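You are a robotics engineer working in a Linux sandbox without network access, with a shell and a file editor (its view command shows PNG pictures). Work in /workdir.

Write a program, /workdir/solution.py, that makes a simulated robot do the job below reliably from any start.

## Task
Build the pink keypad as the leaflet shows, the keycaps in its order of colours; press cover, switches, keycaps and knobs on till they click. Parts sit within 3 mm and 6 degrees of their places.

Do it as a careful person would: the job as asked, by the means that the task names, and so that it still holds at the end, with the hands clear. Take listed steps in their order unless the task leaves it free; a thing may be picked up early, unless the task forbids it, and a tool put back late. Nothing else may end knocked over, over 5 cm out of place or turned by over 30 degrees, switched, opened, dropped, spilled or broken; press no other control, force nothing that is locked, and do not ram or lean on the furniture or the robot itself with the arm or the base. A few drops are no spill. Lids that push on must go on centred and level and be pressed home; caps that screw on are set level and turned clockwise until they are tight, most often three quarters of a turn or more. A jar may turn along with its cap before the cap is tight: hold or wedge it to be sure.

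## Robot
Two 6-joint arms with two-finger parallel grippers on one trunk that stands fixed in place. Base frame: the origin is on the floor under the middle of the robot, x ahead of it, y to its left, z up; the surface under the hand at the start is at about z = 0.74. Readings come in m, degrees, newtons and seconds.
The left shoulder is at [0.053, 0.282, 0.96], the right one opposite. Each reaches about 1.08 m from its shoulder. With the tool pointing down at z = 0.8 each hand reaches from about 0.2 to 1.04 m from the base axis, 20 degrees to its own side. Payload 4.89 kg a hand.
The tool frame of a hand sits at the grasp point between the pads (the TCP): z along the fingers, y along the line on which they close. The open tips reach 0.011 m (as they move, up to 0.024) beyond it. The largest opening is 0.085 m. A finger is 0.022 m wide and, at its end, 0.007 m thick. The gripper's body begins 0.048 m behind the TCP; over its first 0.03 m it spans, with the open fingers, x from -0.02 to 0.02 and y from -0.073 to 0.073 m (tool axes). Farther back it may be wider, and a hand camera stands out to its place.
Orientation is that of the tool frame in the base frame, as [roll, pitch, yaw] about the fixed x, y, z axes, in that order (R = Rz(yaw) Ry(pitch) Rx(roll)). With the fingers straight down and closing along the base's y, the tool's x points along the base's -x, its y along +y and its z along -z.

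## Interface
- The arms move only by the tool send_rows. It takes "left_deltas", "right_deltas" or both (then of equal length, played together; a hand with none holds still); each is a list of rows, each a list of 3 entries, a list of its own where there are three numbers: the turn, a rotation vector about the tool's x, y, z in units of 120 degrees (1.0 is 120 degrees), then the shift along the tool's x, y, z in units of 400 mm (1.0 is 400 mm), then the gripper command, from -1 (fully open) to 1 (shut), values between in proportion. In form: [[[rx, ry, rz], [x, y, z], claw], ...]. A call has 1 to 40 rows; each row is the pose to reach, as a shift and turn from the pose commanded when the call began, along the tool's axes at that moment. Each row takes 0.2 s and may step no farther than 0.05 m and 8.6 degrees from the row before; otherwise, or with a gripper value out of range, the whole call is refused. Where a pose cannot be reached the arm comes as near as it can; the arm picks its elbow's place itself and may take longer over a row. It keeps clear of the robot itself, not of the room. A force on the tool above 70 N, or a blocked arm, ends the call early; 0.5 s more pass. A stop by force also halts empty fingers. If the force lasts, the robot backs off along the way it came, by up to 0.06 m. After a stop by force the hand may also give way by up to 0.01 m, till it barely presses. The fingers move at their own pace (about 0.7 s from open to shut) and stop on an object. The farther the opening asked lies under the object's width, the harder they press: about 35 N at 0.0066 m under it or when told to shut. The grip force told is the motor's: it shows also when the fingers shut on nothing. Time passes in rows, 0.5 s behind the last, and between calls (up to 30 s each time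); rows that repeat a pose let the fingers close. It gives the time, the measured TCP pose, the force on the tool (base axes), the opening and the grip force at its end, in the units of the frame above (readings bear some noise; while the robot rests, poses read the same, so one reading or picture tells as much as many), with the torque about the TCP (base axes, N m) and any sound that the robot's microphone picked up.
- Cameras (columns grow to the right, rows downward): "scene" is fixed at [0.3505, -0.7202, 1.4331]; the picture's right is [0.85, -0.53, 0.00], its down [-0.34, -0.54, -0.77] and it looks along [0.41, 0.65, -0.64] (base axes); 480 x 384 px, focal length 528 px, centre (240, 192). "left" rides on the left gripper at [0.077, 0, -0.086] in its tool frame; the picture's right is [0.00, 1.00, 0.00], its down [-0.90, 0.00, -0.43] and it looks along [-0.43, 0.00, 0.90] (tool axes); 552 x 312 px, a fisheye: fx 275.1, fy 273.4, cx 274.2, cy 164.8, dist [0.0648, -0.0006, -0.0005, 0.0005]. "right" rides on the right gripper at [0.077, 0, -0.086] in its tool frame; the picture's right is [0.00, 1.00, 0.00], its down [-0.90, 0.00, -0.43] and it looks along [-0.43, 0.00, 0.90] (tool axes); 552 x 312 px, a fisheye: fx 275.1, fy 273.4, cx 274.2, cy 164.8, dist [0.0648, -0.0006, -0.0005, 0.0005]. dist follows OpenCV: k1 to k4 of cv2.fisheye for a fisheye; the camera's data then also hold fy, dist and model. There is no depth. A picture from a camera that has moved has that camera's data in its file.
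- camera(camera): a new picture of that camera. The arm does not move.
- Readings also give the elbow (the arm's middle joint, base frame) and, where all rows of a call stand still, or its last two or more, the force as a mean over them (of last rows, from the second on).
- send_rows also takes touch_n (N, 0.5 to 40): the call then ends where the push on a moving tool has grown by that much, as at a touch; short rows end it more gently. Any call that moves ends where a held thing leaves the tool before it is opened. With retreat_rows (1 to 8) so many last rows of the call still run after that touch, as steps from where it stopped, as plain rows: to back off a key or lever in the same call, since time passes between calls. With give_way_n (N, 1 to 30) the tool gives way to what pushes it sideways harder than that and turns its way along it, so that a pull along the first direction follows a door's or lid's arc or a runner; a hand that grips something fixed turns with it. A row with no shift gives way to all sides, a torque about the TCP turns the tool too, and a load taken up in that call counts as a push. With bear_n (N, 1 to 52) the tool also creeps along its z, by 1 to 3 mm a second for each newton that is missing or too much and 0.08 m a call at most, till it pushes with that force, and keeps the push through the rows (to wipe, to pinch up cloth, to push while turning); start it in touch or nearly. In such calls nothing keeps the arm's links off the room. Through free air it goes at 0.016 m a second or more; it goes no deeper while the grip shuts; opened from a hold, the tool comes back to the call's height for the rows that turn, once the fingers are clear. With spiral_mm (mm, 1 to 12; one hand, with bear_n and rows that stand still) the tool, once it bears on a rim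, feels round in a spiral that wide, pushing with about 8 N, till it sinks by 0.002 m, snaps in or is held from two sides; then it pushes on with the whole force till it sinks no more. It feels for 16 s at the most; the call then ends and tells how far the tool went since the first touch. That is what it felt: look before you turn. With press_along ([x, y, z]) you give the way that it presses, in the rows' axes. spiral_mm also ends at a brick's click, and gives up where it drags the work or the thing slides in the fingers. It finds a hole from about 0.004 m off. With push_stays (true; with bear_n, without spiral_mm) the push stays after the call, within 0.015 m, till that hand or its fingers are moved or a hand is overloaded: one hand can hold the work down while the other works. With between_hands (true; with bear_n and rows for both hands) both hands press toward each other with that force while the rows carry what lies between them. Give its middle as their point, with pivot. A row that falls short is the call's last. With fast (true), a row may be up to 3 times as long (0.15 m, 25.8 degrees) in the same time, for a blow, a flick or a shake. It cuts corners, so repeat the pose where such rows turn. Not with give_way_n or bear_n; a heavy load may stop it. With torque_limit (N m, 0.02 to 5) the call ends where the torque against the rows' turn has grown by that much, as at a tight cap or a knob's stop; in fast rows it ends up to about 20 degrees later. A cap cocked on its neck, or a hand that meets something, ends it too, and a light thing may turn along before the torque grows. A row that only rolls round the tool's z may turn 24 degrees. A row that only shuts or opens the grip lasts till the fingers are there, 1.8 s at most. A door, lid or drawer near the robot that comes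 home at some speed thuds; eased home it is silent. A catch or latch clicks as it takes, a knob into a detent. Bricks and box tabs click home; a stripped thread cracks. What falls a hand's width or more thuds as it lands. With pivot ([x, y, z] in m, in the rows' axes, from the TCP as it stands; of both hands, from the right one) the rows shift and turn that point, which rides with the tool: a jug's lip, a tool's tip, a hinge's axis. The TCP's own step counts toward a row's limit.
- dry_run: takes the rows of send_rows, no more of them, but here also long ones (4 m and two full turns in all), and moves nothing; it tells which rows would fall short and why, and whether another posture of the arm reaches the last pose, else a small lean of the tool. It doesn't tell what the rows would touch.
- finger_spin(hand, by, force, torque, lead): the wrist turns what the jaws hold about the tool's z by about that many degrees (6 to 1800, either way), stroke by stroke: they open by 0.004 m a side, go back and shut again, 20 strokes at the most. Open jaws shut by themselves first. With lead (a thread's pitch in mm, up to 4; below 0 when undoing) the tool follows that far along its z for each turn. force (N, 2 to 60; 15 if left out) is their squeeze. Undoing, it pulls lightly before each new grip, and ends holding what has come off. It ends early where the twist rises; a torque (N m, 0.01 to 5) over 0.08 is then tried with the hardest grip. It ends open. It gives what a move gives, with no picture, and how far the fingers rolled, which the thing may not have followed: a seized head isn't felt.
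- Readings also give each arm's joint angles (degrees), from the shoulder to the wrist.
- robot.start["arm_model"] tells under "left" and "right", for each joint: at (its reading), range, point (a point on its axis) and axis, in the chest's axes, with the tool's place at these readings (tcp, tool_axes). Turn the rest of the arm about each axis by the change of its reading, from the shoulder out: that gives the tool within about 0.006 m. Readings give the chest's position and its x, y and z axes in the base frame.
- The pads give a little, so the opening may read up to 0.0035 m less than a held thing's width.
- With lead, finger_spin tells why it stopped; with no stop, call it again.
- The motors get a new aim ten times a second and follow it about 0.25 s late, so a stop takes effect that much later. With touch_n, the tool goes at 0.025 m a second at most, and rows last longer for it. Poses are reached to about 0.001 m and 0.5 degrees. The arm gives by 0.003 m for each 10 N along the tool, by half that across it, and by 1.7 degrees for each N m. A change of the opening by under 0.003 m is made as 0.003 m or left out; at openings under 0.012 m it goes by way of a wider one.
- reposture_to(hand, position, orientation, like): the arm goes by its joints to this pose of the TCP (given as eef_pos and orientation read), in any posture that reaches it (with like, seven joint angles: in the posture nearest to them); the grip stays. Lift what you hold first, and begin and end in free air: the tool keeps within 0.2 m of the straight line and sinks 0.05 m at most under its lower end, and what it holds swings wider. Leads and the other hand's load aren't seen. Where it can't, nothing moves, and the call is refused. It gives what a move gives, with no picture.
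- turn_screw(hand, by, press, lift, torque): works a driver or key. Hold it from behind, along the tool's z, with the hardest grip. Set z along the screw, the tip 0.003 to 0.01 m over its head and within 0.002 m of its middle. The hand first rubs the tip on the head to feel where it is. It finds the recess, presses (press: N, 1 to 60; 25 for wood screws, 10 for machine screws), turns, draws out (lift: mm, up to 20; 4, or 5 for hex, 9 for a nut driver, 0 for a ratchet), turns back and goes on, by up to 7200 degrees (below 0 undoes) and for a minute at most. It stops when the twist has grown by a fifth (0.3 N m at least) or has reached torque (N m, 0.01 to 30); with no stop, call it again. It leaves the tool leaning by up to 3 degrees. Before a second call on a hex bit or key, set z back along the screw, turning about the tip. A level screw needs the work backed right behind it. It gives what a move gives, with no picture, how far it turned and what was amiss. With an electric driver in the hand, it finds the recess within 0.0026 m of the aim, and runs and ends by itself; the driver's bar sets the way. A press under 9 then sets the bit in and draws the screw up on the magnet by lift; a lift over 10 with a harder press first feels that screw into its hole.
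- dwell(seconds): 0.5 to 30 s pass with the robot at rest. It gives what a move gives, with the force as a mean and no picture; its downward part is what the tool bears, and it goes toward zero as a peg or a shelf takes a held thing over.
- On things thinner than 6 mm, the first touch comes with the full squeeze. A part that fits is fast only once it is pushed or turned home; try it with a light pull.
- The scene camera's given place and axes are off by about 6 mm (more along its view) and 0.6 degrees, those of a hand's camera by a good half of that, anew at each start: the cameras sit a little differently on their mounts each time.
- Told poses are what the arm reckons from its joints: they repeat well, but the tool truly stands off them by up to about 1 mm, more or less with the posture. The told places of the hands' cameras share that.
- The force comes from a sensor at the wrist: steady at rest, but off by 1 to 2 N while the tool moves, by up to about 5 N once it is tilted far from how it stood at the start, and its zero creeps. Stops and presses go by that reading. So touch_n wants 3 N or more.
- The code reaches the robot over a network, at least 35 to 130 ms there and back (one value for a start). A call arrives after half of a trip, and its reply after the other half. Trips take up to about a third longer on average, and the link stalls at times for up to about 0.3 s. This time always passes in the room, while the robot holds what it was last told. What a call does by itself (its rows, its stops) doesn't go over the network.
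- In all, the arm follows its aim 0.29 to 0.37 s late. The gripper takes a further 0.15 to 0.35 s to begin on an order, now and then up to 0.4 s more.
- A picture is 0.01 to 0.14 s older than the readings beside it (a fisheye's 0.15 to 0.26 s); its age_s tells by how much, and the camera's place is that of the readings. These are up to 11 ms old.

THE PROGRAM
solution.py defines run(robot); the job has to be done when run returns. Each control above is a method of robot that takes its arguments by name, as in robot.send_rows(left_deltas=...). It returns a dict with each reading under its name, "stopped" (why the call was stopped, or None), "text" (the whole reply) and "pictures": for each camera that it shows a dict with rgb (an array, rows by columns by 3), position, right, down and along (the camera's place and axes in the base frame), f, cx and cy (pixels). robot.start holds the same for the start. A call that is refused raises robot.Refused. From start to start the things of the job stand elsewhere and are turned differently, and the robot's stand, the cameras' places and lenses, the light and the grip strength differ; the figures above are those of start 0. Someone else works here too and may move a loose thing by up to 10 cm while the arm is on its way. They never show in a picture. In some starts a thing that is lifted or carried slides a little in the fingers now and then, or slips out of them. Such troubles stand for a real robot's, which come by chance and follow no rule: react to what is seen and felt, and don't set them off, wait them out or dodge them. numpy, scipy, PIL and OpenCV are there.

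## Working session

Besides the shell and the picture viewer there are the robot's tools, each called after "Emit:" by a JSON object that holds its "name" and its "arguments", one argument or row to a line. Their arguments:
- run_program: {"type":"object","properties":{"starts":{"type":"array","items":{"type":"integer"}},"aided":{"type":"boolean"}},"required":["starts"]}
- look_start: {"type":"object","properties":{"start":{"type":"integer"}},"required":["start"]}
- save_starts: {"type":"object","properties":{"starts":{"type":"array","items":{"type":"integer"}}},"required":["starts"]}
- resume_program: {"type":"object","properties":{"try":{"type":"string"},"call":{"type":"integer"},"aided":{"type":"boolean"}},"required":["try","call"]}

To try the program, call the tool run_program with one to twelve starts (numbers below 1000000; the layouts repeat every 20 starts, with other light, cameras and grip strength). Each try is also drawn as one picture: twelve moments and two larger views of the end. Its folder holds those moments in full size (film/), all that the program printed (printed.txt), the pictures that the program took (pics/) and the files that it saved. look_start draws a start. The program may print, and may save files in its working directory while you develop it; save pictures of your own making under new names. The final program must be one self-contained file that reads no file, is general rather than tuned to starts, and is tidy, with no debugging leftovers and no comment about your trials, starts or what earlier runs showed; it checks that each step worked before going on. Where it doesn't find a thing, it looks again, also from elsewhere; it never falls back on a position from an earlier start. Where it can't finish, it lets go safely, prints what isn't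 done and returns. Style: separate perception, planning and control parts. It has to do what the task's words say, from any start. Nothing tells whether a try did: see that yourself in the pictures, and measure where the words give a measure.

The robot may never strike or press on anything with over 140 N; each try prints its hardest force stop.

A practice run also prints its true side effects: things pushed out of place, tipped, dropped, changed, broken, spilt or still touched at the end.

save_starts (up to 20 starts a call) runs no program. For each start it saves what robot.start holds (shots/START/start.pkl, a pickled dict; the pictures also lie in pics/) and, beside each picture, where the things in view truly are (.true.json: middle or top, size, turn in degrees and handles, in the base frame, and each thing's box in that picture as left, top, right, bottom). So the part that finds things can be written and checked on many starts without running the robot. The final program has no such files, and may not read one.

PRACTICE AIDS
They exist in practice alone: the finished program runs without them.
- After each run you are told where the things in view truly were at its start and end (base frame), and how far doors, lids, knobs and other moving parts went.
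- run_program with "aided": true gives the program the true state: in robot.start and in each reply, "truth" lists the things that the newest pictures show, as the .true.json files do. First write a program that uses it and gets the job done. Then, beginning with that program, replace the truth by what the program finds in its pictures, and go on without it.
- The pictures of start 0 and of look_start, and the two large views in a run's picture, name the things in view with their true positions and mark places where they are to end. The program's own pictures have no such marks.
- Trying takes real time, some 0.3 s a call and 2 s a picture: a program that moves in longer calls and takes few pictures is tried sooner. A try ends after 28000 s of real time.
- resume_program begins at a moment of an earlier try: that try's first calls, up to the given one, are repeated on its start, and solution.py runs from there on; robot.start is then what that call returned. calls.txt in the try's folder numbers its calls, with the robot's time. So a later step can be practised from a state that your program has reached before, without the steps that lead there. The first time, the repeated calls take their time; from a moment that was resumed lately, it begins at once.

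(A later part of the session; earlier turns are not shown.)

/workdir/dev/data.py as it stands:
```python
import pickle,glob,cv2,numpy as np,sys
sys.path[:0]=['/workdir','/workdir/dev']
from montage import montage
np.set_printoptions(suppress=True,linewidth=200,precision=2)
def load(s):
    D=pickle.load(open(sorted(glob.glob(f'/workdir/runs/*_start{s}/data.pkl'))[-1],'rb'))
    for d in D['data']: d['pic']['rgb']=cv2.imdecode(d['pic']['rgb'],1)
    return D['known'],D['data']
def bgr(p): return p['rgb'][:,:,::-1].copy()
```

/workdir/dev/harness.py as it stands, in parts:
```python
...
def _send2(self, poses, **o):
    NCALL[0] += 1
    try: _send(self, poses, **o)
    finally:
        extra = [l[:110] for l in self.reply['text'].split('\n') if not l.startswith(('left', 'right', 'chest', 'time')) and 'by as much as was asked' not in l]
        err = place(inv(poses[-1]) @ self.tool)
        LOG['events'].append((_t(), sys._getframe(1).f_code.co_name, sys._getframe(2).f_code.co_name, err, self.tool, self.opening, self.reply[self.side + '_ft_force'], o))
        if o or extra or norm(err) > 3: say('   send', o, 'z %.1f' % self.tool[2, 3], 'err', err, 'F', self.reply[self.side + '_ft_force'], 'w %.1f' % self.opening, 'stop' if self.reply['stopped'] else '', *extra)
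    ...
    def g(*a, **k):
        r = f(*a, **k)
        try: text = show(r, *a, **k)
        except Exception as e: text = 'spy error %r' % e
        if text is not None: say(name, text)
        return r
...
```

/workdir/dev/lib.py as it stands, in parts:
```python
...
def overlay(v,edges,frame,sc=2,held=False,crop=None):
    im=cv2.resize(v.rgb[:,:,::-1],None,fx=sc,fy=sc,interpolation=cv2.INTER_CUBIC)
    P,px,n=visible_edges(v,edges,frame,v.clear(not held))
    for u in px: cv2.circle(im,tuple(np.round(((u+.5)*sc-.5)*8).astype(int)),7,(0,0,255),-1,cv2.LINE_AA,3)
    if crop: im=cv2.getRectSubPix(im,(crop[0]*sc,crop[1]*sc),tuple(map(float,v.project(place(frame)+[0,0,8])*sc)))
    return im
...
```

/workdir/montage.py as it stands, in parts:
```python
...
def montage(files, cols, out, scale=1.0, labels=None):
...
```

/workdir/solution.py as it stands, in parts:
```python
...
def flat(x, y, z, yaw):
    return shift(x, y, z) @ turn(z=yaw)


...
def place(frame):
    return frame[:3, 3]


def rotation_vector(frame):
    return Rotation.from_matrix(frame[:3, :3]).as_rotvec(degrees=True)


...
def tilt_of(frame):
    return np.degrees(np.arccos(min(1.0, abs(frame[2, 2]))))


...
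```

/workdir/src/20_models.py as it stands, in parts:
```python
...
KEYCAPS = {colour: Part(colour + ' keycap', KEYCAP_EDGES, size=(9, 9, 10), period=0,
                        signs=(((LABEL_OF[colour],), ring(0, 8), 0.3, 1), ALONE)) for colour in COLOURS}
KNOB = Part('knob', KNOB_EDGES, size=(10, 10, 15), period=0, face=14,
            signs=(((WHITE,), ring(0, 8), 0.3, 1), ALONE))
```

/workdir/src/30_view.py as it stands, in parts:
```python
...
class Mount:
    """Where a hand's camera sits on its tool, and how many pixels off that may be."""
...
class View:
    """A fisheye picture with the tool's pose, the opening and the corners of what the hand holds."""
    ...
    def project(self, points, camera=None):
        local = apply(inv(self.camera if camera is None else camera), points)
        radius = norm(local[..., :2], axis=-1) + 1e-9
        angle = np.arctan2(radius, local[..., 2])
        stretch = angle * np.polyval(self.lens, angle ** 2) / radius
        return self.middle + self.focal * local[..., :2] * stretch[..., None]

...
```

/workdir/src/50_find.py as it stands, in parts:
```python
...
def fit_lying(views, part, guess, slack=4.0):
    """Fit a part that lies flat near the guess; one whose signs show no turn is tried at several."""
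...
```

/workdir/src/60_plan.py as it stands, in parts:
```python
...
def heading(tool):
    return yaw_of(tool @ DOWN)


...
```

```bash
cd /workdir && sed -i "s/and 'by as much as was asked' not in l/and 'by as much as was asked' not in l and 'stops so far' not in l/" dev/harness.py; grep -v "stops so far" runs/015_start20/printed.txt | cut -c1-190 | head -150
```

```text
[  47.7 c35 v17] calibrate 8 views cam [-2.14 -0.8   3.98 -0.11 -0.38  0.35] z 740.18 tilt 0.10
[  64.7 c41 v19] find_keypad [ 706.98 -101.27  740.63] -88.43 true d[-0.48  0.34] foot 0.74 tilt 0
[  69.4 c43 v20] read_order ('white', 'yellow', 'teal', 'purple', 'red', 'green')
[  74.9 c45 v21] close_estimate battery [ 728.41 -279.54  739.67] yaw -3.4 tilt 0.0 moved 0.7 true d[-0.41  0.54] foot 0.74 tilt 0
[  74.9 c45 v21] best_grip yaw -3 lean 0 strain 0
[  77.8 c48 v22] refit q 0.93 d [-0.23 -0.02 -0.02] r [-0.04 -0.06 -0.48]
[  80.0 c49 v22]    send {'touch_n': 5} z 768.2 err [ 0.2  -0.17  0.09] F [0.1, 0.1, -0.1] w 29.5 
[  82.0 c50 v22] in_fingers [-0.1   0.32 28.53] w 18.1
[  83.7 c52 v23] fit_held q 0.76 n 45 d [ 0.73 -0.18  0.03  0.01 -0.01  0.03]
[  87.4 c54 v24] measure_keypad True [-0.08  0.06  0.32 -0.02] last view q 1.00 n 61 [-0.09  0.    0.  ]
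[  87.4 c54 v24] fit_held q 0.88 n 51 d [ 0.75 -0.27  0.03 -0.    0.02 -0.05]
[  90.2 c57 v25] fit_held q 0.78 n 47 d [ 0.76 -0.47  0.02 -0.    0.03 -0.04]
[  90.2 c57 v25] measure_keypad True [ 0.15  0.   -0.22 -0.01] last view q 0.98 n 161 [ 0.01 -0.   -0.  ]
[  92.1 c58 v25] settle [ 0.24  0.06 -0.45  0.   -0.1   0.14]
[  94.9 c59 v25]    send {'touch_n': 4.0} z 773.0 err [-0.17  0.15 -2.95] F [-0.3, -0.2, 0.0] w 18.1 stop
[  94.9 c59 v25] touch foot -1.05 over seat
[  97.4 c61 v25] install === battery 0 done
[ 102.5 c63 v26] refit q 0.76 d [-0.26 -0.35 -1.52] r [1.63 0.29 0.38]
[ 102.5 c63 v26] close_estimate board [530.99  33.13 740.5 ] yaw -145.3 tilt 0.8 moved 0.5 true d[ 0.01 -0.13] foot 0.74 tilt 0
[ 102.5 c63 v26] best_grip yaw -55 lean 0 strain 0
[ 105.4 c66 v27] refit q 0.82 d [0.38 0.31 0.59] r [ 2.37 -0.7  -0.29]
[ 107.6 c67 v27]    send {'touch_n': 5} z 767.8 err [ 0.19 -0.08  0.28] F [-0.1, 0.2, -0.5] w 22.0 
[ 109.4 c68 v27] in_fingers [ -0.56 -83.    26.04] w 12.0
[ 111.1 c70 v28] fit_held q 0.84 n 71 d [ 0.24 -0.1  -0.11  0.04 -0.52  0.06]
[ 114.2 c72 v29] measure_keypad True [-0.32 -0.05 -0.59 -0.  ] last view q 0.95 n 269 [-0.01 -0.   -0.  ]
[ 114.2 c72 v29] fit_held q 0.80 n 67 d [-0.01  0.02 -0.11  0.04 -0.09 -0.11]
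[ 117.2 c75 v30] fit_held q 0.85 n 70 d [-0.49 -0.53  0.57 -0.06  0.25  0.13]
[ 117.2 c75 v30] measure_keypad True [ 0.07  0.01 -0.09 -0.  ] last view q 0.90 n 124 [ 0.18 -0.04 -0.  ]
[ 124.3 c79 v30] settle [-0.14 -0.06  0.06 -0.04 -0.02  0.16]
[ 126.4 c80 v30]    send {'touch_n': 4.0} z 786.4 err [ 0.36  0.01 -7.94] F [-0.5, 0.3, -0.9] w 12.0 stop
[ 126.4 c80 v30] touch foot 4.03 over seat
[ 144.0 c81 v30]    send {'bear_n': 8, 'spiral_mm': 2.5} z 782.0 err [2.59 0.29 4.4 ] F [2.7, -5.4, 7.3] w 12.5  the right tool went since the first touch: [-0.0022, 0.0, -0.0019]
[ 146.8 c83 v30]    send {} z 812.6 err [1.29 2.43 4.16] F [0.2, 0.7, -0.3] w 18.8 
[ 146.8 c83 v30] install === board 0 done
[ 153.1 c84 v30]    send {} z 812.6 err [-2.88  1.66  4.11] F [0.2, 0.5, -0.6] w 63.1 
[ 153.1 c85 v31] refit q 1.00 d [ 0.29 -0.53 -0.58] r [ 0.47  0.33 -0.08]
[ 153.1 c85 v31] close_estimate cover [ 620.18 -100.02  740.47] yaw 89.7 tilt 0.4 moved 0.6 true d[-0.18  0.02] foot 0.74 tilt 0
[ 153.1 c85 v31] best_grip yaw 90 lean 0 strain 0
[ 156.2 c88 v32] refit q 1.00 d [-0.09 -0.1   0.12] r [-0.19 -0.14  0.01]
[ 158.2 c89 v32]    send {'touch_n': 5} z 763.4 err [ 0.42 -0.15  0.15] F [-0.5, 0.4, 0.2] w 63.1 
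[ 160.6 c90 v32] in_fingers [-0.06  0.21 23.13] w 51.9
[ 162.3 c92 v33] fit_held q 0.96 n 160 d [ 0.05 -0.15 -0.35 -0.3  -0.12 -0.31]
[ 171.5 c97 v35] measure_keypad True [ 2.14 -1.16  0.73  0.  ] last view q 0.61 n 92 [ 0.02  0.02 -0.08]
[ 171.5 c97 v35] fit_held q 0.96 n 160 d [ 0.02  0.04 -0.06  0.2   0.03  0.02]
[ 174.7 c100 v36] fit_held q 0.97 n 161 d [-0.01 -0.03  0.05 -0.11 -0.01 -0.01]
[ 174.7 c100 v36] measure_keypad True [-0.    0.01  0.02  0.  ] last view q 0.00 n 0 [ 0. -0.  0.]
[ 181.8 c104 v36] settle [ 0.61  0.16 -0.    0.01 -0.01  0.06]
[ 184.3 c105 v36]    send {'touch_n': 4.0} z 777.1 err [ 0.34 -0.23 -5.  ] F [0.0, 0.4, 0.6] w 51.9 stop
[ 184.3 c105 v36] touch foot 1.00 over seat
[ 187.0 c106 v36]    send {'touch_n': 26} z 775.6 err [  0.36  -0.02 -15.5 ] F [-0.7, 0.2, 1.6] w 51.9 stop heard: snap
[ 187.0 c106 v36] touch foot -0.50 over seat
[ 189.7 c108 v36] install === cover 0 done
[ 193.4 c110 v37] close_estimate switch [655.42 107.09 740.54] yaw 51.9 tilt 0.0 moved 0.4 true d[-0.42 -0.09] foot 0.74 tilt 0
[ 193.4 c110 v37] best_grip yaw -128 lean 0 strain 0
[ 196.4 c113 v38] refit q 0.67 d [-0.67 -0.18 -0.01] r [-0.02 -0.07  0.73]
[ 198.5 c114 v38]    send {'touch_n': 5} z 770.4 err [-0.36  0.   -0.08] F [-0.1, 0.5, 0.0] w 25.2 
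[ 200.2 c115 v38] in_fingers [ 0.42  0.05 29.76] w 14.4
[ 202.0 c117 v39] fit_held q 0.67 n 20 d [ 1.17 -0.25  0.    0.01  0.01 -0.01]
[ 209.8 c120 v40] measure_keypad True [-0.75 -1.02 -0.07 -0.16] last view q 0.94 n 125 [-0. -0. -0.]
[ 209.8 c120 v40] fit_held q 0.66 n 19 d [ 1.17  0.06  0.   -0.    0.01 -0.  ]
[ 212.6 c123 v41] fit_held q 0.61 n 19 d [-0.58 -0.53 -0.    0.    0.01 -0.  ]
[ 212.6 c123 v41] measure_keypad True [-0.1   0.16 -0.04  0.1 ] last view q 0.96 n 132 [-0.05  0.04 -0.07]
[ 219.7 c127 v41] settle [-0.08 -0.02  0.16  0.    0.1   0.29]
[ 222.4 c128 v41]    send {'touch_n': 4.0} z 789.8 err [ 0.11 -0.11 -5.35] F [0.0, 0.0, 0.7] w 14.4 stop
[ 222.4 c128 v41] touch foot 1.35 over seat
[ 224.5 c129 v41]    send {'touch_n': 13} z 788.6 err [ 0.23 -0.21 -9.3 ] F [0.4, 0.1, 0.0] w 14.4 stop heard: snap
[ 224.5 c129 v41] touch foot 0.15 over seat
[ 226.9 c131 v41] install === switch -55 done
[ 229.3 c133 v42] close_estimate switch [767.59 -27.5  740.05] yaw 20.1 tilt 0.0 moved 0.4 true d[0.41 0.5 ] foot 0.74 tilt 0
[ 229.3 c133 v42] best_grip yaw 110 lean 0 strain 0
[ 232.1 c136 v43] refit q 0.57 d [ 0.49 -0.49 -0.05] r [-0.01 -0.02 -2.37]
[ 234.2 c137 v43]    send {'touch_n': 5} z 769.8 err [-0.48  0.14  0.04] F [-0.2, 0.5, -0.1] w 25.2 
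[ 235.9 c138 v43] in_fingers [ 0.48 -0.08 29.95] w 14.4
[ 237.6 c140 v44] fit_held q 0.58 n 18 d [ 0.98 -0.48  0.    0.01  0.01  0.01]
[ 239.9 c142 v45] measure_keypad True [-0.27  0.08 -0.17 -0.05] last view q 0.96 n 155 [0. 0. 0.]
[ 239.9 c142 v45] fit_held q 0.66 n 19 d [-0.49  0.01 -0.02 -0.   -0.    0.  ]
[ 242.5 c145 v46] fit_held q 0.53 n 16 d [ 0.75 -0.22 -0.    0.01 -0.   -0.  ]
[ 242.5 c145 v46] measure_keypad True [ 0.1   0.07 -0.05  0.05] last view q 0.91 n 150 [ 0.15  0.05 -0.06]
[ 246.3 c147 v46] settle [ 0.13 -0.2   0.42 -0.   -0.1  -0.02]
[ 249.1 c148 v46]    send {'touch_n': 4.0} z 789.4 err [-0.37 -0.31 -4.98] F [-0.1, 0.4, 0.8] w 14.4 stop
[ 249.1 c148 v46] touch foot 0.98 over seat
[ 251.2 c149 v46]    send {'touch_n': 13} z 788.2 err [-0.1  -0.17 -9.3 ] F [0.4, 0.4, 0.8] w 14.4 stop heard: snap
[ 251.2 c149 v46] touch foot -0.22 over seat
[ 253.7 c151 v46] install === switch -33 done
[ 256.4 c153 v47] close_estimate switch [671.86  62.82 740.61] yaw 64.2 tilt 0.0 moved 0.4 true d[0.14 0.18] foot 0.74 tilt 0
[ 256.4 c153 v47] best_grip yaw 64 lean 0 strain 0
[ 259.5 c156 v48] refit q 0.71 d [ 0.64  0.07 -0.09] r [0.01 0.02 1.38]
[ 261.6 c157 v48]    send {'touch_n': 5} z 769.8 err [-0.32  0.22  0.6 ] F [-0.5, 0.3, -0.2] w 25.2 
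[ 263.5 c158 v48] in_fingers [ 0.27 -0.42 29.29] w 14.4
[ 265.2 c160 v49] fit_held q 0.61 n 19 d [ 0.89  0.55 -0.01 -0.01 -0.   -0.  ]
[ 267.5 c162 v50] measure_keypad True [-0.19  0.02 -0.07 -0.06] last view q 0.94 n 164 [ 0. -0.  0.]
[ 267.5 c162 v50] fit_held q 0.72 n 21 d [-0.94  0.27  0.03  0.    0.02 -0.01]
[ 270.3 c165 v51] fit_held q 0.34 n 10 d [-0.66 -0.02 -0.   -0.    0.01  0.  ]
[ 270.3 c165 v51] measure_keypad True [0.06 0.04 0.1  0.02] last view q 0.82 n 158 [ 0.02  0.11 -0.1 ]
[ 277.6 c169 v51] settle [-0.2   0.14 -0.02  0.   -0.   -0.16]
[ 280.3 c170 v51]    send {'touch_n': 4.0} z 789.5 err [ 0.13 -0.55 -5.72] F [-0.2, 0.3, 0.5] w 14.4 stop
[ 280.3 c170 v51] touch foot 1.72 over seat
[ 282.3 c171 v51]    send {'touch_n': 13} z 788.3 err [ 0.25  0.12 -9.3 ] F [-0.7, 0.3, 0.8] w 14.4 stop heard: snap
[ 282.3 c171 v51] touch foot 0.52 over seat
[ 285.0 c173 v51] install === switch -11 done
[ 287.9 c175 v52] close_estimate switch [706.52  43.78 740.92] yaw 86.3 tilt 0.0 moved 1.1 true d[-0.52  1.22] foot 0.74 tilt 0
[ 287.9 c175 v52] best_grip yaw 86 lean 0 strain 0
[ 291.0 c178 v53] refit q 0.73 d [ 0.37  0.34 -0.01] r [0.09 0.04 1.87]
[ 293.4 c179 v53]    send {'touch_n': 5} z 770.3 err [ 0.26 -0.3   0.4 ] F [0.0, 0.4, -0.3] w 25.2 
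[ 295.1 c180 v53] in_fingers [-0.26  0.25 29.29] w 14.4
[ 296.8 c182 v54] fit_held q 0.45 n 14 d [ 1.13  0.35 -0.01 -0.01 -0.02  0.  ]
[ 303.6 c185 v55] measure_keypad True [ 0.22  0.23  0.12 -0.06] last view q 0.84 n 149 [-0.  0. -0.]
[ 303.6 c185 v55] fit_held q 0.67 n 20 d [ 1.23 -0.13 -0.01  0.01  0.   -0.  ]
[ 306.4 c188 v56] fit_held q 0.62 n 18 d [ 1.21 -0.09 -0.    0.    0.01 -0.  ]
[ 306.4 c188 v56] measure_keypad True [-0.09 -0.12 -0.26  0.1 ] last view q 0.79 n 161 [-0.08 -0.11 -0.08]
[ 310.1 c190 v56] settle [-0.24  0.07 -0.46  0.1   0.2   0.08]
[ 312.8 c191 v56]    send {'touch_n': 4.0} z 788.7 err [ 0.77 -0.1  -5.06] F [0.2, 0.9, -1.4] w 14.4 stop heard: snap
[ 312.8 c191 v56] touch foot 1.06 over seat
[ 314.8 c192 v56]    send {'touch_n': 13} z 788.5 err [  0.82  -0.02 -10.3 ] F [-0.2, 0.6, 0.5] w 14.4 stop
[ 314.8 c192 v56] touch foot 0.86 over seat
[ 317.2 c194 v56] install === switch 11 done
[ 320.4 c196 v57] close_estimate switch [829.47 212.86 740.69] yaw 84.8 tilt 0.0 moved 0.7 true d[-0.47  0.14] foot 0.74 tilt 0
[ 320.4 c196 v57] best_grip yaw -95 lean -34 strain 0
[ 323.5 c199 v58] refit q 0.60 d [0.35 0.3  0.23] r [-0.08  0.   -0.17]
[ 325.6 c200 v58]    send {'touch_n': 5} z 768.6 err [-0.02  0.33  0.34] F [-0.5, 1.4, -0.5] w 25.2 
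[ 327.5 c201 v58] in_fingers [-10.07  -0.41  26.73] w 15.5
[ 329.2 c203 v59] fit_held q 0.86 n 37 d [-0.15 -0.28 -0.01  0.   -0.02 -0.01]
[ 334.9 c205 v59]    send {'touch_n': 4.0} z 768.6 err [ 2.83 -0.42 -3.87] F [-0.3, 1.4, 0.7] w 15.5 stop
[ 334.9 c205 v59] touch foot -17.56 over seat
[ 341.0 c209 v60] close_estimate switch [574.93 150.83 740.43] yaw -5.3 tilt 0.0 moved 6.9 true d[-0.93 -0.83] foot 0.74 tilt 0
[ 341.0 c209 v60] best_grip yaw -95 lean 0 strain 0
[ 343.4 c211 v61] close_estimate switch [574.93 150.62 740.46] yaw -6.2 tilt 0.0 moved 0.2 true d[-0.93 -0.62] foot 0.74 tilt 0
[ 343.4 c211 v61] best_grip yaw -96 lean 0 strain 0
[ 346.4 c214 v62] refit q 0.70 d [-0.65 -0.39 -0.08] r [ 0.06  0.03 -0.4 ]
[ 348.4 c215 v62]    send {'touch_n': 5} z 770.6 err [-0.    0.18 -0.35] F [-0.3, 0.0, -0.6] w 25.6 
[ 350.4 c216 v62] in_fingers [ 0.   -0.12 30.24] w 14.4
[ 352.1 c218 v63] fit_held q 0.65 n 20 d [ 1.18 -0.34  0.01  0.02  0.02 -0.01]
[ 355.3 c220 v64] measure_keypad True [-0.    0.48  0.26 -0.14] last view q 0.83 n 140 [-0. -0. -0.]
[ 355.3 c220 v64] fit_held q 0.40 n 12 d [-0.18 -0.27 -0.01  0.    0.   -0.  ]
[ 357.9 c223 v65] fit_held q 0.63 n 19 d [ 1.2  -0.3   0.01  0.01  0.02 -0.01]
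[ 357.9 c223 v65] measure_keypad True [ 0.05 -0.25 -0.1   0.2 ] last view q 0.76 n 155 [ 0.06 -0.1  -0.1 ]
[ 365.1 c227 v65] settle [ 0.16  0.23 -0.05  0.1  -0.1  -0.16]
[ 368.1 c228 v65]    send {'touch_n': 4.0} z 788.8 err [ 0.07 -0.17 -4.05] F [-0.5, 0.1, -1.7] w 14.4 stop heard: snap
[ 368.1 c228 v65] touch foot 0.05 over seat
[ 370.2 c229 v65]    send {'touch_n': 13} z 788.8 err [  0.13   0.1  -10.5 ] F [0.1, 0.7, 0.6] w 14.4 stop
[ 370.2 c229 v65] touch foot 0.05 over seat
[ 372.6 c231 v65] install === switch 33 done
[ 375.3 c233 v66] close_estimate switch [753.09  70.5  740.57] yaw -14.1 tilt 0.0 moved 0.4 true d[-1.09  0.5 ] foot 0.74 tilt 0
[ 375.3 c233 v66] best_grip yaw -104 lean 0 strain 0
[ 378.4 c236 v67] refit q 0.81 d [-0.69 -0.33 -0.03] r [ 0.06 -0.01 -1.09]
[ 380.6 c237 v67]    send {'touch_n': 5} z 770.0 err [-0.14  0.25  0.36] F [-0.5, 0.2, -0.6] w 25.2 
[ 382.4 c238 v67] in_fingers [-0.18 -0.3  29.73] w 14.4
[ 384.1 c240 v68] fit_held q 0.67 n 20 d [ 0.63 -0.16 -0.    0.    0.01  0.  ]
[ 387.1 c242 v69] measure_keypad True [ 0.07  0.63 -0.24 -0.11] last view q 0.80 n 125 [ 0.01 -0.   -0.  ]
[ 387.1 c242 v69] fit_held q 0.52 n 15 d [ 0.64  0.07  0.01 -0.    0.02  0.  ]
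```

View /workdir/runs/015_start20/film.png

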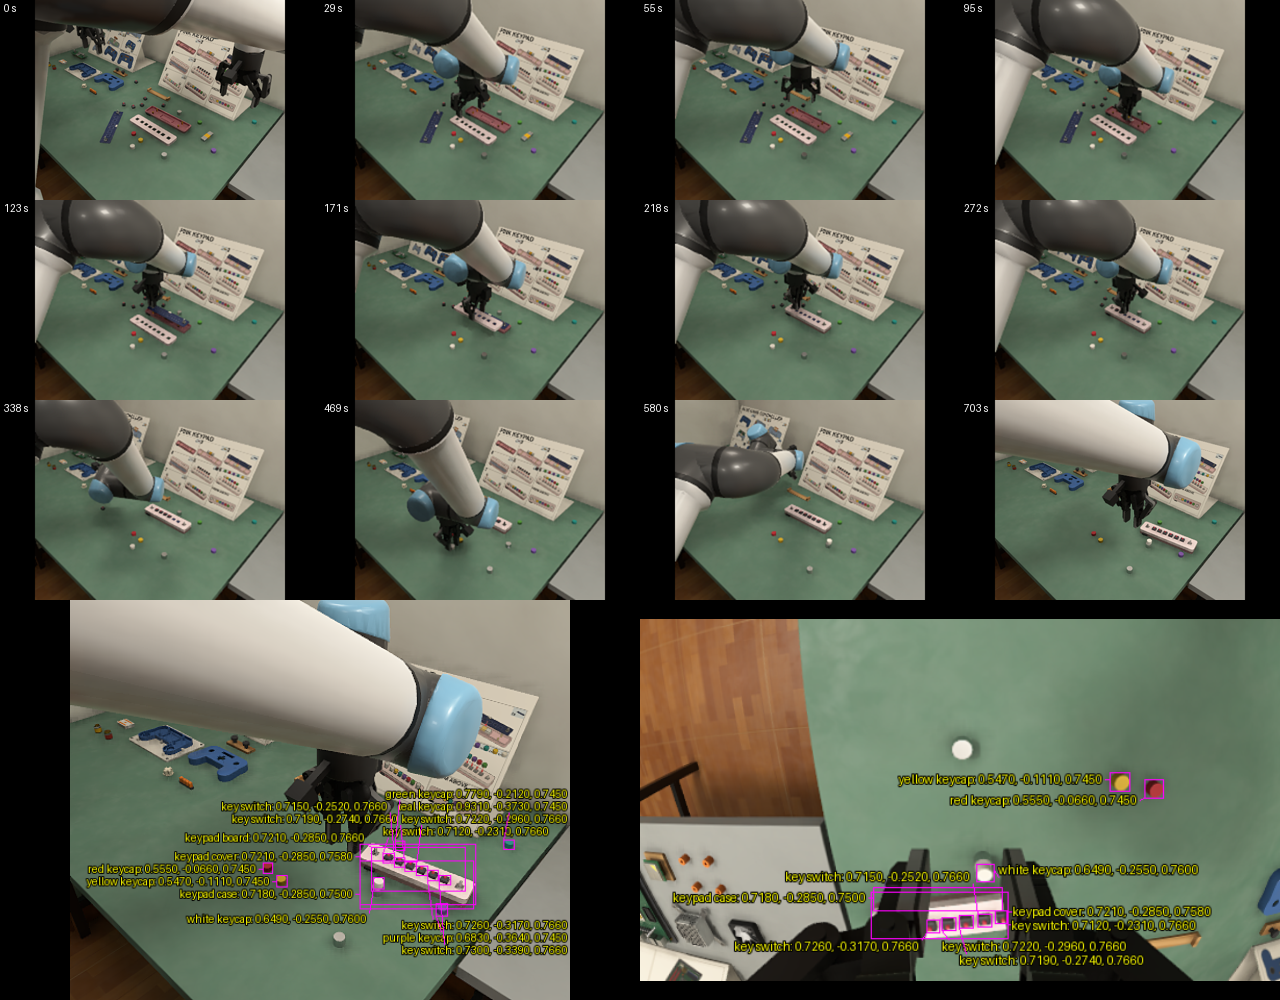

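```bash
cd /workdir && sed 's/ stops so far.*//' runs/015_start20/printed.txt | awk '/switch 55 done/{f=1} f' | grep -v "send {} .*[0-9] *$" | cut -c1-170 | head -90
```

```text
[ 399.3 c250 v70] install === switch 55 done
[ 402.5 c252 v71] close_estimate white keycap [ 772.22 -114.82  740.88] yaw -0.0 tilt 0.0 moved 0.3 true d[  6.78 -97.18] foot 0.74 tilt 0
[ 402.5 c252 v71] best_grip yaw -90 lean 0 strain 0
[ 405.7 c255 v72] refit q 0.45 d [-1.04 -0.72 -0.07] r [-0.04  0.04 -0.  ]
[ 407.7 c256 v72]    send {'touch_n': 5} z 767.2 err [-0.08 -0.42  0.3 ] F [-0.6, 0.6, -0.1] w 29.3 
[ 409.4 c257 v72] in_fingers [ 0.03  0.37 26.22] w 19.6
[ 411.2 c259 v73] fit_held q 0.36 n 16 d [ 1.65  0.29  0.    0.01 -0.01 -0.  ]
[ 417.9 c262 v74] measure_keypad True [ 0.1  -0.65  0.19 -0.23] last view q 0.86 n 136 [ 0. -0. -0.]
[ 417.9 c262 v74] fit_held q 0.38 n 17 d [ 1.71  0.07  0.01  0.01  0.   -0.  ]
[ 420.7 c265 v75] fit_held q 0.41 n 19 d [ 1.63  0.13  0.01  0.    0.   -0.  ]
[ 420.7 c265 v75] measure_keypad True [-0.01  0.26 -0.11  0.18] last view q 0.77 n 152 [ 0.08  0.04 -0.2 ]
[ 424.4 c267 v75] settle [ 0.06 -0.03 -0.16  0.2  -0.2   0.08]
[ 426.6 c268 v75]    send {'touch_n': 4.0} z 800.5 err [-0.02 -0.24 -7.76] F [-0.6, 0.0, 0.1] w 19.6 stop
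[ 426.6 c268 v75] touch foot 3.76 over seat
[ 443.9 c269 v75]    send {'bear_n': 15, 'spiral_mm': 2.5} z 796.5 err [0.32 0.89 4.  ] F [5.8, -0.7, 6.1] w 19.6  the right tool went since the first touch: [-0.0012, -0
[ 446.3 c270 v75]    send {'touch_n': 15} z 790.5 err [-0.39 -0.22 -5.5 ] F [1.8, -0.6, 19.0] w 19.6 
[ 446.3 c270 v75] touch foot -6.24 over seat
white keycap: it did not go in
[ 452.1 c273 v75]    send {'touch_n': 4.0} z 764.6 err [-1.7   6.13 -2.38] F [-0.4, 0.3, 0.5] w 19.6 stop
[ 452.1 c273 v75] touch foot -32.13 over seat
[ 457.2 c277 v76] close_estimate white keycap NONE at [ 638.47 -267.02  739.94]
[ 460.3 c279 v77] close_estimate white keycap NONE at [ 545.74 -227.44  742.54]
[ 463.2 c281 v78] close_estimate white keycap [ 504.87 -113.63  740.1 ] yaw 0.0 tilt 0.0 moved 1.1 true d[0.13 0.63] foot 0.74 tilt 0
[ 463.2 c281 v78] best_grip yaw 90 lean 0 strain 0
[ 466.5 c284 v79] refit q 0.75 d [-0.72 -0.1   0.24] r [-0.04 -0.03  0.  ]
[ 468.5 c285 v79]    send {'touch_n': 5} z 766.7 err [-0.03 -0.43  0.02] F [-0.4, -0.2, 0.1] w 28.8 
[ 470.2 c286 v79] in_fingers [-0.02  0.48 26.7 ] w 18.1
[ 472.0 c288 v80] fit_held q 0.58 n 22 d [ 0.38  0.17 -0.04 -0.01  0.    0.  ]
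[ 474.6 c290 v81] measure_keypad True [ 1.8  -1.98  0.01  1.22] last view q 0.78 n 120 [-0.   -0.01 -0.  ]
[ 474.6 c290 v81] fit_held q 0.68 n 26 d [ 0.45  0.04 -0.06 -0.01  0.02  0.  ]
[ 477.6 c293 v82] fit_held q 0.58 n 22 d [ 0.5  -0.12 -0.03 -0.    0.03  0.  ]
[ 477.6 c293 v82] measure_keypad True [0.07 0.16 0.06 0.09] last view q 0.81 n 161 [ 0.09  0.04 -0.15]
[ 484.7 c297 v82] settle [-0.06  0.14  0.08  0.    0.1  -0.31]
[ 487.6 c298 v82]    send {'touch_n': 4.0} z 796.8 err [ 0.04  0.24 -3.52] F [-0.4, 0.3, 0.3] w 18.1 stop
[ 487.6 c298 v82] touch foot -0.48 over seat
[ 489.6 c299 v82]    send {'touch_n': 15} z 796.8 err [ -0.03   0.12 -11.5 ] F [-0.5, 0.3, 0.7] w 18.1 stop
[ 489.6 c299 v82] touch foot -0.48 over seat
white keycap: it did not go in
[ 493.6 c302 v82]    send {'touch_n': 4.0} z 781.9 err [  0.15   0.21 -19.2 ] F [-0.5, 0.8, 0.4] w 18.1 stop
[ 493.6 c302 v82] touch foot -15.38 over seat
[ 498.4 c306 v83] close_estimate white keycap NONE at [ 638.4  -267.03  739.91]
[ 503.1 c308 v84] close_estimate white keycap NONE at [ 709.06 -278.38  739.97]
[ 530.5 c329 v94] close_estimate white keycap [ 515.4  -279.21  740.45] yaw 0.0 tilt 0.0 moved 3.9 true d[133.6   24.21] foot 0.755 tilt 0
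[ 530.5 c329 v94] best_grip yaw 0 lean 0 strain 0
[ 533.4 c332 v95] refit q 0.43 d [-0.94 -0.84 -0.08] r [-0.01 -0.09 -0.  ]
[ 535.4 c333 v95]    send {'touch_n': 5} z 766.7 err [-0.3   0.11  0.37] F [-0.3, 0.3, -0.5] w 29.5 
white keycap: the fingers did not close on it
[ 542.8 c338 v96] close_estimate white keycap NONE at [ 642.13 -256.42  742.83]
[ 549.7 c341 v97] close_estimate white keycap NONE at [628.86 371.29 741.31]
[ 555.9 c344 v98] close_estimate white keycap NONE at [ 650.62 -270.92  741.35]
[ 562.3 c347 v99] close_estimate white keycap NONE at [ 884.17 -298.97  739.56]
[ 568.9 c349 v100] close_estimate white keycap NONE at [685.93   4.48 740.38]
[ 580.4 c353 v101] close_estimate white keycap NONE at [894.81 104.45 740.76]
[ 591.5 c357 v102] close_estimate white keycap NONE at [671.1  439.39 740.35]
[ 596.4 c359 v103] close_estimate white keycap NONE at [768.21 437.77 741.34]
[ 605.0 c363 v104] close_estimate white keycap NONE at [1053.42 -303.23  740.63]
[ 610.3 c365 v105] close_estimate white keycap NONE at [ 728.38 -167.42  740.76]
[ 613.2 c367 v106] close_estimate white keycap NONE at [724.49 -94.89 740.97]
[ 616.0 c369 v107] close_estimate white keycap NONE at [722.41 -60.19 741.71]
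[ 623.0 c372 v108] close_estimate white keycap NONE at [ 920.1  -300.25  741.39]
[ 628.1 c374 v109] close_estimate white keycap NONE at [ 698.65 -213.13  741.14]
[ 632.1 c376 v110] close_estimate white keycap NONE at [ 727.35 -139.46  741.07]
[ 636.5 c377 v110]    send {} z 851.7 err [ 42.44  46.01 -27.88] F [-6.2, 1.1, 1.0] w 31.6 stop
white keycap: the arm was stopped: stopped in row 13 (right hand): the force on the tool passed its limit at 70 N (the readings are from after the stop); the commanded po
[ 644.8 c380 v111] close_estimate white keycap NONE at [ 891.42 -263.15  740.77]
[ 647.5 c382 v112] close_estimate white keycap NONE at [ 883.52 -279.02  740.77]
[ 651.4 c384 v113] close_estimate white keycap NONE at [ 952.67 -301.17  740.3 ]
[ 653.7 c385 v113]    send {} z 813.6 err [ 50.53 -94.66   3.05] F [-0.4, 0.7, -0.5] w 29.5 stop
white keycap: the arm was stopped: stopped in row 3 (right hand): the held thing left the tool; the commanded pose is now the measured one
[ 661.6 c389 v114] close_estimate white keycap NONE at [702.38   6.7  740.34]
[ 691.0 c411 v124] close_estimate white keycap [ 515.26 -278.59  740.42] yaw -0.0 tilt 0.0 moved 3.9 true d[133.74  23.59] foot 0.755 tilt 0
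[ 691.0 c411 v124] best_grip yaw -0 lean 0 strain 0
[ 693.8 c414 v125] refit q 0.45 d [-1.16 -0.76 -0.04] r [-0.06 -0.02 -0.  ]
[ 696.0 c415 v125]    send {'touch_n': 5} z 766.7 err [0.76 0.29 0.34] F [-0.4, 0.6, -0.1] w 29.3 
white keycap: the fingers did not close on it
Stopped because the white keycap would not go in. Not done: white keycap, yellow keycap, teal keycap, purple keycap, red keycap, green keycap, knob, knob.
[ 702.5 c419 v125] END done 9 real 469
```

```bash
cd /workdir && cat >> dev/lib.py <<'E'
def log(name):
    """name: run number or start suffix, e.g. '015_start20' or 20"""
    d=sorted(glob.glob(f'/workdir/runs/*_start{name}' if isinstance(name,int) else f'/workdir/runs/{name}*'))[-1]
    L=pickle.load(open(d+'/log.pkl','rb')); m=Mount(L['camera'],2); V=[]
    for e in L['views']:
        e['pic']['rgb']=cv2.imdecode(e['pic']['rgb'],1); V.append(View(e['pic'],e['tool'],e['opening'],m,e['load']))
    return L,V
def rel(a,b):
    d=inv(a)@b; return np.r_[place(d),rotation_vector(d)]
def zoom(v,p,sc=4,n=64,g=.7):
    return cv2.getRectSubPix(cv2.resize((255*(v.rgb[:,:,::-1]/255)**g).astype(np.uint8),None,fx=sc,fy=sc,interpolation=cv2.INTER_CUBIC),(n*sc,n*sc),tuple(map(float,v.project(np.array(p,float))*sc)))
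E
cat > dev/t.py <<'E'
from lib import *
L,V=log('015'); ims=[]
for i,p in ((70,(772.2,-114.8)),(77,(504.9,-113.6)),(93,(515.4,-279.2)),(76,(545.7,-227))):
    v=V[i]; g=flat(*p,740.5,0); ims.append(zoom(v,(*p,750)))
    for part in (KNOB,KEYCAPS['white']):
        f=fit_lying([v],part,g); print(i,part.name,f.quality,len(f.points),place(f.pose)); ims.append(overlay(v,part.edges,f.pose,4,crop=(64,64)))
montage(ims,6,'viz/a.png')
for e in L['events']:
    if 625<e[0]<660: print(e[:3],place(e[4]),round(heading(e[4])),round(tilt_of(e[4])))
montage([bgr(L['views'][i]['pic']) for i in (74,81,82,109,110,112)],3,'viz/b.png')
E
rm -f viz/a.png viz/b.png; python3 dev/t.py
```

```text
70 knob 0.45 18 [ 771.83 -112.46  740.23]
70 white keycap 0.6 18 [ 772.18 -114.85  740.75]
77 knob 0.5238095238095238 22 [ 506.42 -114.79  739.81]
77 white keycap 0.9285714285714286 26 [ 504.88 -113.6   739.97]
93 knob 0.4418604651162791 19 [ 512.87 -279.01  740.18]
93 white keycap 0.631578947368421 24 [ 515.42 -279.21  740.34]
76 knob 0.0 0 [ 545.7 -227.   740.5]
76 white keycap 0.0 0 [ 545.7 -227.   740.5]
(628.1, 'follow', 'travel') [ 712.5 -163.5  818.6] 75 34
(632.1, 'follow', 'travel') [726.9 -95.  816.7] 90 0
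(636.5, 'follow', 'travel') [ 950.6 -297.   851.7] 33 23
(638.1, 'follow', 'move') [ 948.4 -296.5  851.9] 33 23
(644.8, 'follow', 'travel') [ 874.2 -262.9  816.1] 0 0
(647.5, 'follow', 'travel') [ 883.8 -278.5  816.9] 0 0
(651.4, 'follow', 'travel') [ 931.4 -311.2  818.8] 31 2
(653.7, 'follow', 'travel') [ 833.5 -307.4  813.6] 30 0
(654.6, 'follow', 'move') [ 833.8 -307.2  816.5] 30 0
```

View /workdir/viz/a.png

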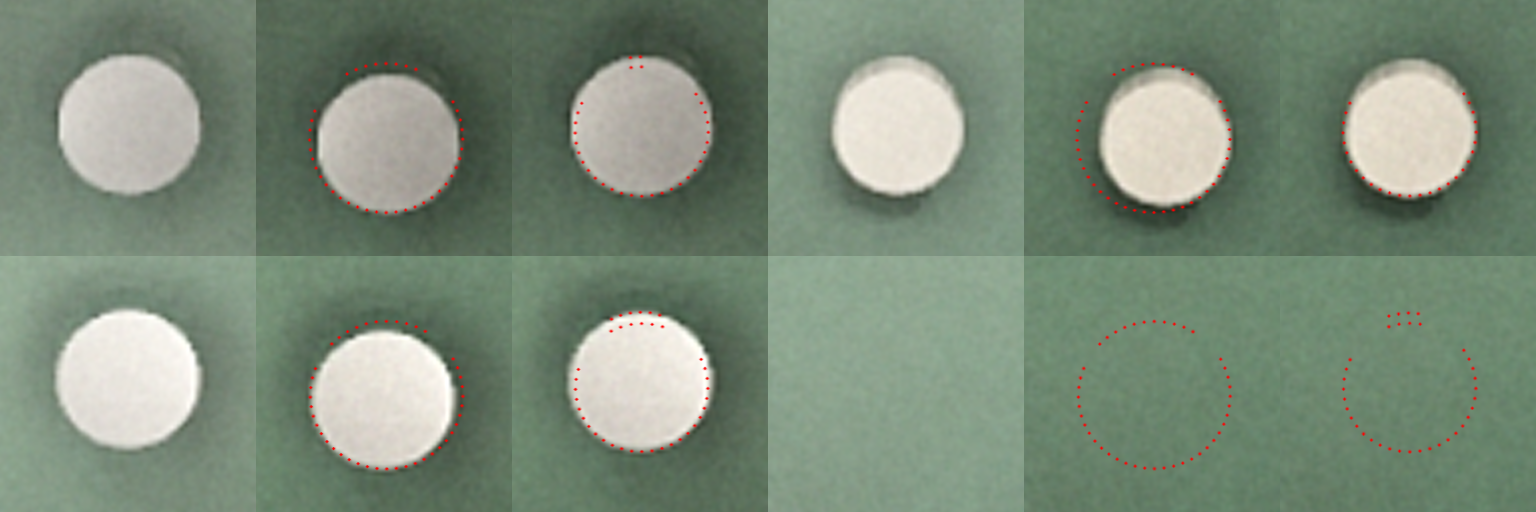

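View /workdir/viz/b.png

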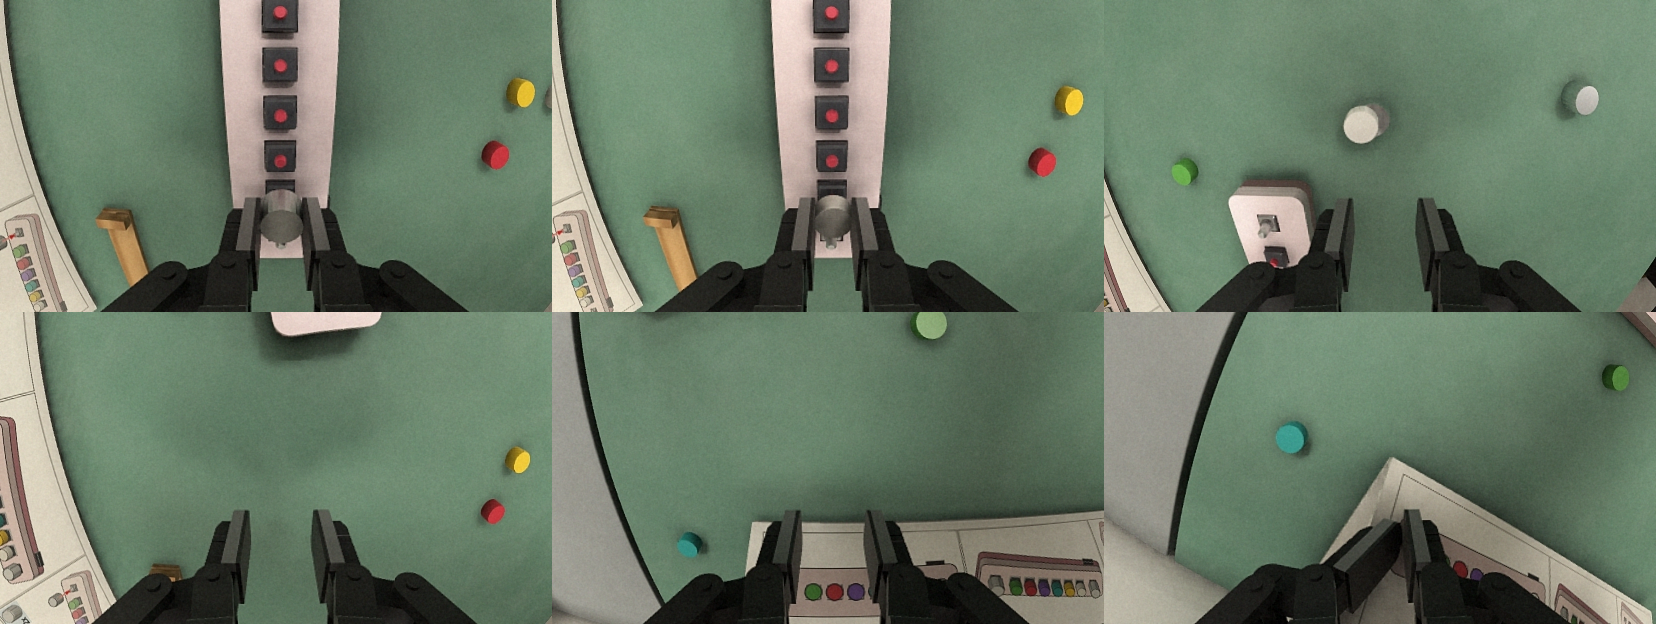

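```bash
cd /workdir && cat > dev/t.py <<'E'
from lib import *
L,V=log('015'); last=None
for i,e in enumerate(L['views']):
    c=[t for t in e['truth'] or [] if 'case' in t['name']]
    if c and (last is None or norm(np.subtract(c[0]['centre'],last))>.0025): last=c[0]['centre']; print(i,e['time'],last,c[0]['yaw'])
for e in L['events']:
    if 560<e[0]<626: print(e[:3],place(e[4]),round(heading(e[4])),round(tilt_of(e[4])),e[3],e[6])
E
python3 dev/t.py; sed -n '345,375p' runs/015_start20/calls.txt | cut -c1-200
```

```text
0 4.8 [0.704, -0.101, 0.75] -88.0
75 457.2 [0.701, -0.104, 0.75] -87.0
103 605.0 [0.715, -0.271, 0.75] -83.0
104 610.3 [0.72, -0.285, 0.75] -81.0
(560.8, 'follow', 'travel') [ 870.1 -299.8  816.5] 23 0 [-0.61  0.01  0.14] [-0.5, 0.3, -0.1]
(562.3, 'follow', 'travel') [ 884.  -298.6  816.2] 30 0 [-0.05  0.41  0.44] [-0.9, 0.6, -0.1]
(568.9, 'follow', 'travel') [699.1 -45.8 817.8] -75 34 [-0.72 -0.3   0.59] [0.2, 0.5, -0.2]
(574.1, 'follow', 'travel') [644.7  30.7 818.3] 37 34 [-0.13  0.15  0.39] [-0.3, -2.1, 0.3]
(577.6, 'follow', 'travel') [644.3 107.  817.9] 149 34 [-0.88  0.24  0.35] [-1.6, 1.4, -0.6]
(580.4, 'follow', 'travel') [844.6 117.8 818.8] 165 34 [-0.15  0.1  -0.24] [-1.4, 1.6, -0.9]
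(586.8, 'follow', 'travel') [493.4 216.1 818. ] 62 34 [ 6.54 -4.41  5.29] [-0.2, -1.5, 0.0]
(587.7, 'follow', 'travel') [491.5 217.9 817. ] 58 33 [-79.32 -66.01 -51.41] [-0.3, -1.6, -0.4]
(591.5, 'follow', 'travel') [372.3 328.4 817.8] -5 34 [-161.36 -203.28 -107.46] [0.4, -1.7, -0.4]
(596.4, 'follow', 'travel') [717.2 387.3 818.5] -112 34 [-14.63 -18.95  -9.65] [-0.1, 1.8, -0.2]
(599.9, 'follow', 'travel') [781.2 215.4 824.8] -78 20 [169.22  87.96  21.11] [-0.4, 1.1, -0.4]
(603.4, 'follow', 'travel') [ 693.1 -144.6  770. ] -12 24 [204.43 305.05 -10.61] [-18.6, 25.6, 48.7]
(605.0, 'follow', 'travel') [ 711.1 -159.1  769.6] -12 24 [216.75 295.99 -15.66] [-27.3, 24.5, 57.8]
(610.3, 'follow', 'travel') [ 737.7 -220.8  787.2] -89 3 [-8.38  9.32 29.46] [1.1, 4.0, 3.8]
(613.2, 'follow', 'travel') [ 723.3 -140.4  814.5] -90 0 [-0.51 -1.18  2.14] [-0.3, 0.2, 0.1]
(616.0, 'follow', 'travel') [ 722.3 -105.4  816.4] -90 0 [-0.23 -0.12  0.24] [-0.9, 0.2, -0.2]
(621.1, 'follow', 'travel') [ 849.3 -295.2  816.1] 23 0 [-0.53 -0.34  0.55] [-0.7, 0.1, -0.2]
(623.0, 'follow', 'travel') [ 907.5 -307.3  816.7] 30 0 [-0.57  0.19 -0.06] [-2.4, -0.5, 1.2]
345 560.8 s send_rows
346 562.3 s send_rows
347 562.4 s camera
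348 568.9 s send_rows
349 569.0 s camera
350 574.1 s send_rows
351 577.6 s send_rows
352 580.4 s send_rows
353 580.4 s camera
354 586.8 s send_rows
355 587.7 s send_rows
356 591.5 s send_rows
357 591.5 s camera
358 596.4 s send_rows
359 596.5 s camera
360 599.9 s send_rows
361 603.4 s send_rows
362 605.0 s send_rows
363 605.0 s camera
364 610.3 s send_rows
365 610.4 s camera
366 613.2 s send_rows
367 613.2 s camera
368 616.0 s send_rows
369 616.0 s camera
370 621.1 s send_rows
371 623.0 s send_rows
372 623.1 s camera
373 628.1 s send_rows
374 628.2 s camera
375 632.1 s send_rows
```

```bash
cd /workdir && sed 's/ stops so far.*//' runs/015_start20/printed.txt | awk '$2>586 && $2<611' | grep send | cut -c1-260
```

```text
[ 586.8 c354 v101]    send {} z 818.0 err [ 6.54 -4.41  5.29] F [-0.2, -1.5, 0.0] w 28.8 
[ 587.7 c355 v101]    send {} z 817.0 err [-79.32 -66.01 -51.41] F [-0.3, -1.6, -0.4] w 28.8 
[ 591.5 c356 v101]    send {} z 817.8 err [-161.36 -203.28 -107.46] F [0.4, -1.7, -0.4] w 28.8 
[ 596.4 c358 v102]    send {} z 818.5 err [-14.63 -18.95  -9.65] F [-0.1, 1.8, -0.2] w 28.8 
[ 599.9 c360 v103]    send {} z 824.8 err [169.22  87.96  21.11] F [-0.4, 1.1, -0.4] w 28.8 
[ 603.4 c361 v103]    send {} z 770.0 err [204.43 305.05 -10.61] F [-18.6, 25.6, 48.7] w 30.0 
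[ 605.0 c362 v103]    send {} z 769.6 err [216.75 295.99 -15.66] F [-27.3, 24.5, 57.8] w 31.2 
[ 610.3 c364 v104]    send {} z 787.2 err [-8.38  9.32 29.46] F [1.1, 4.0, 3.8] w 29.5 
```

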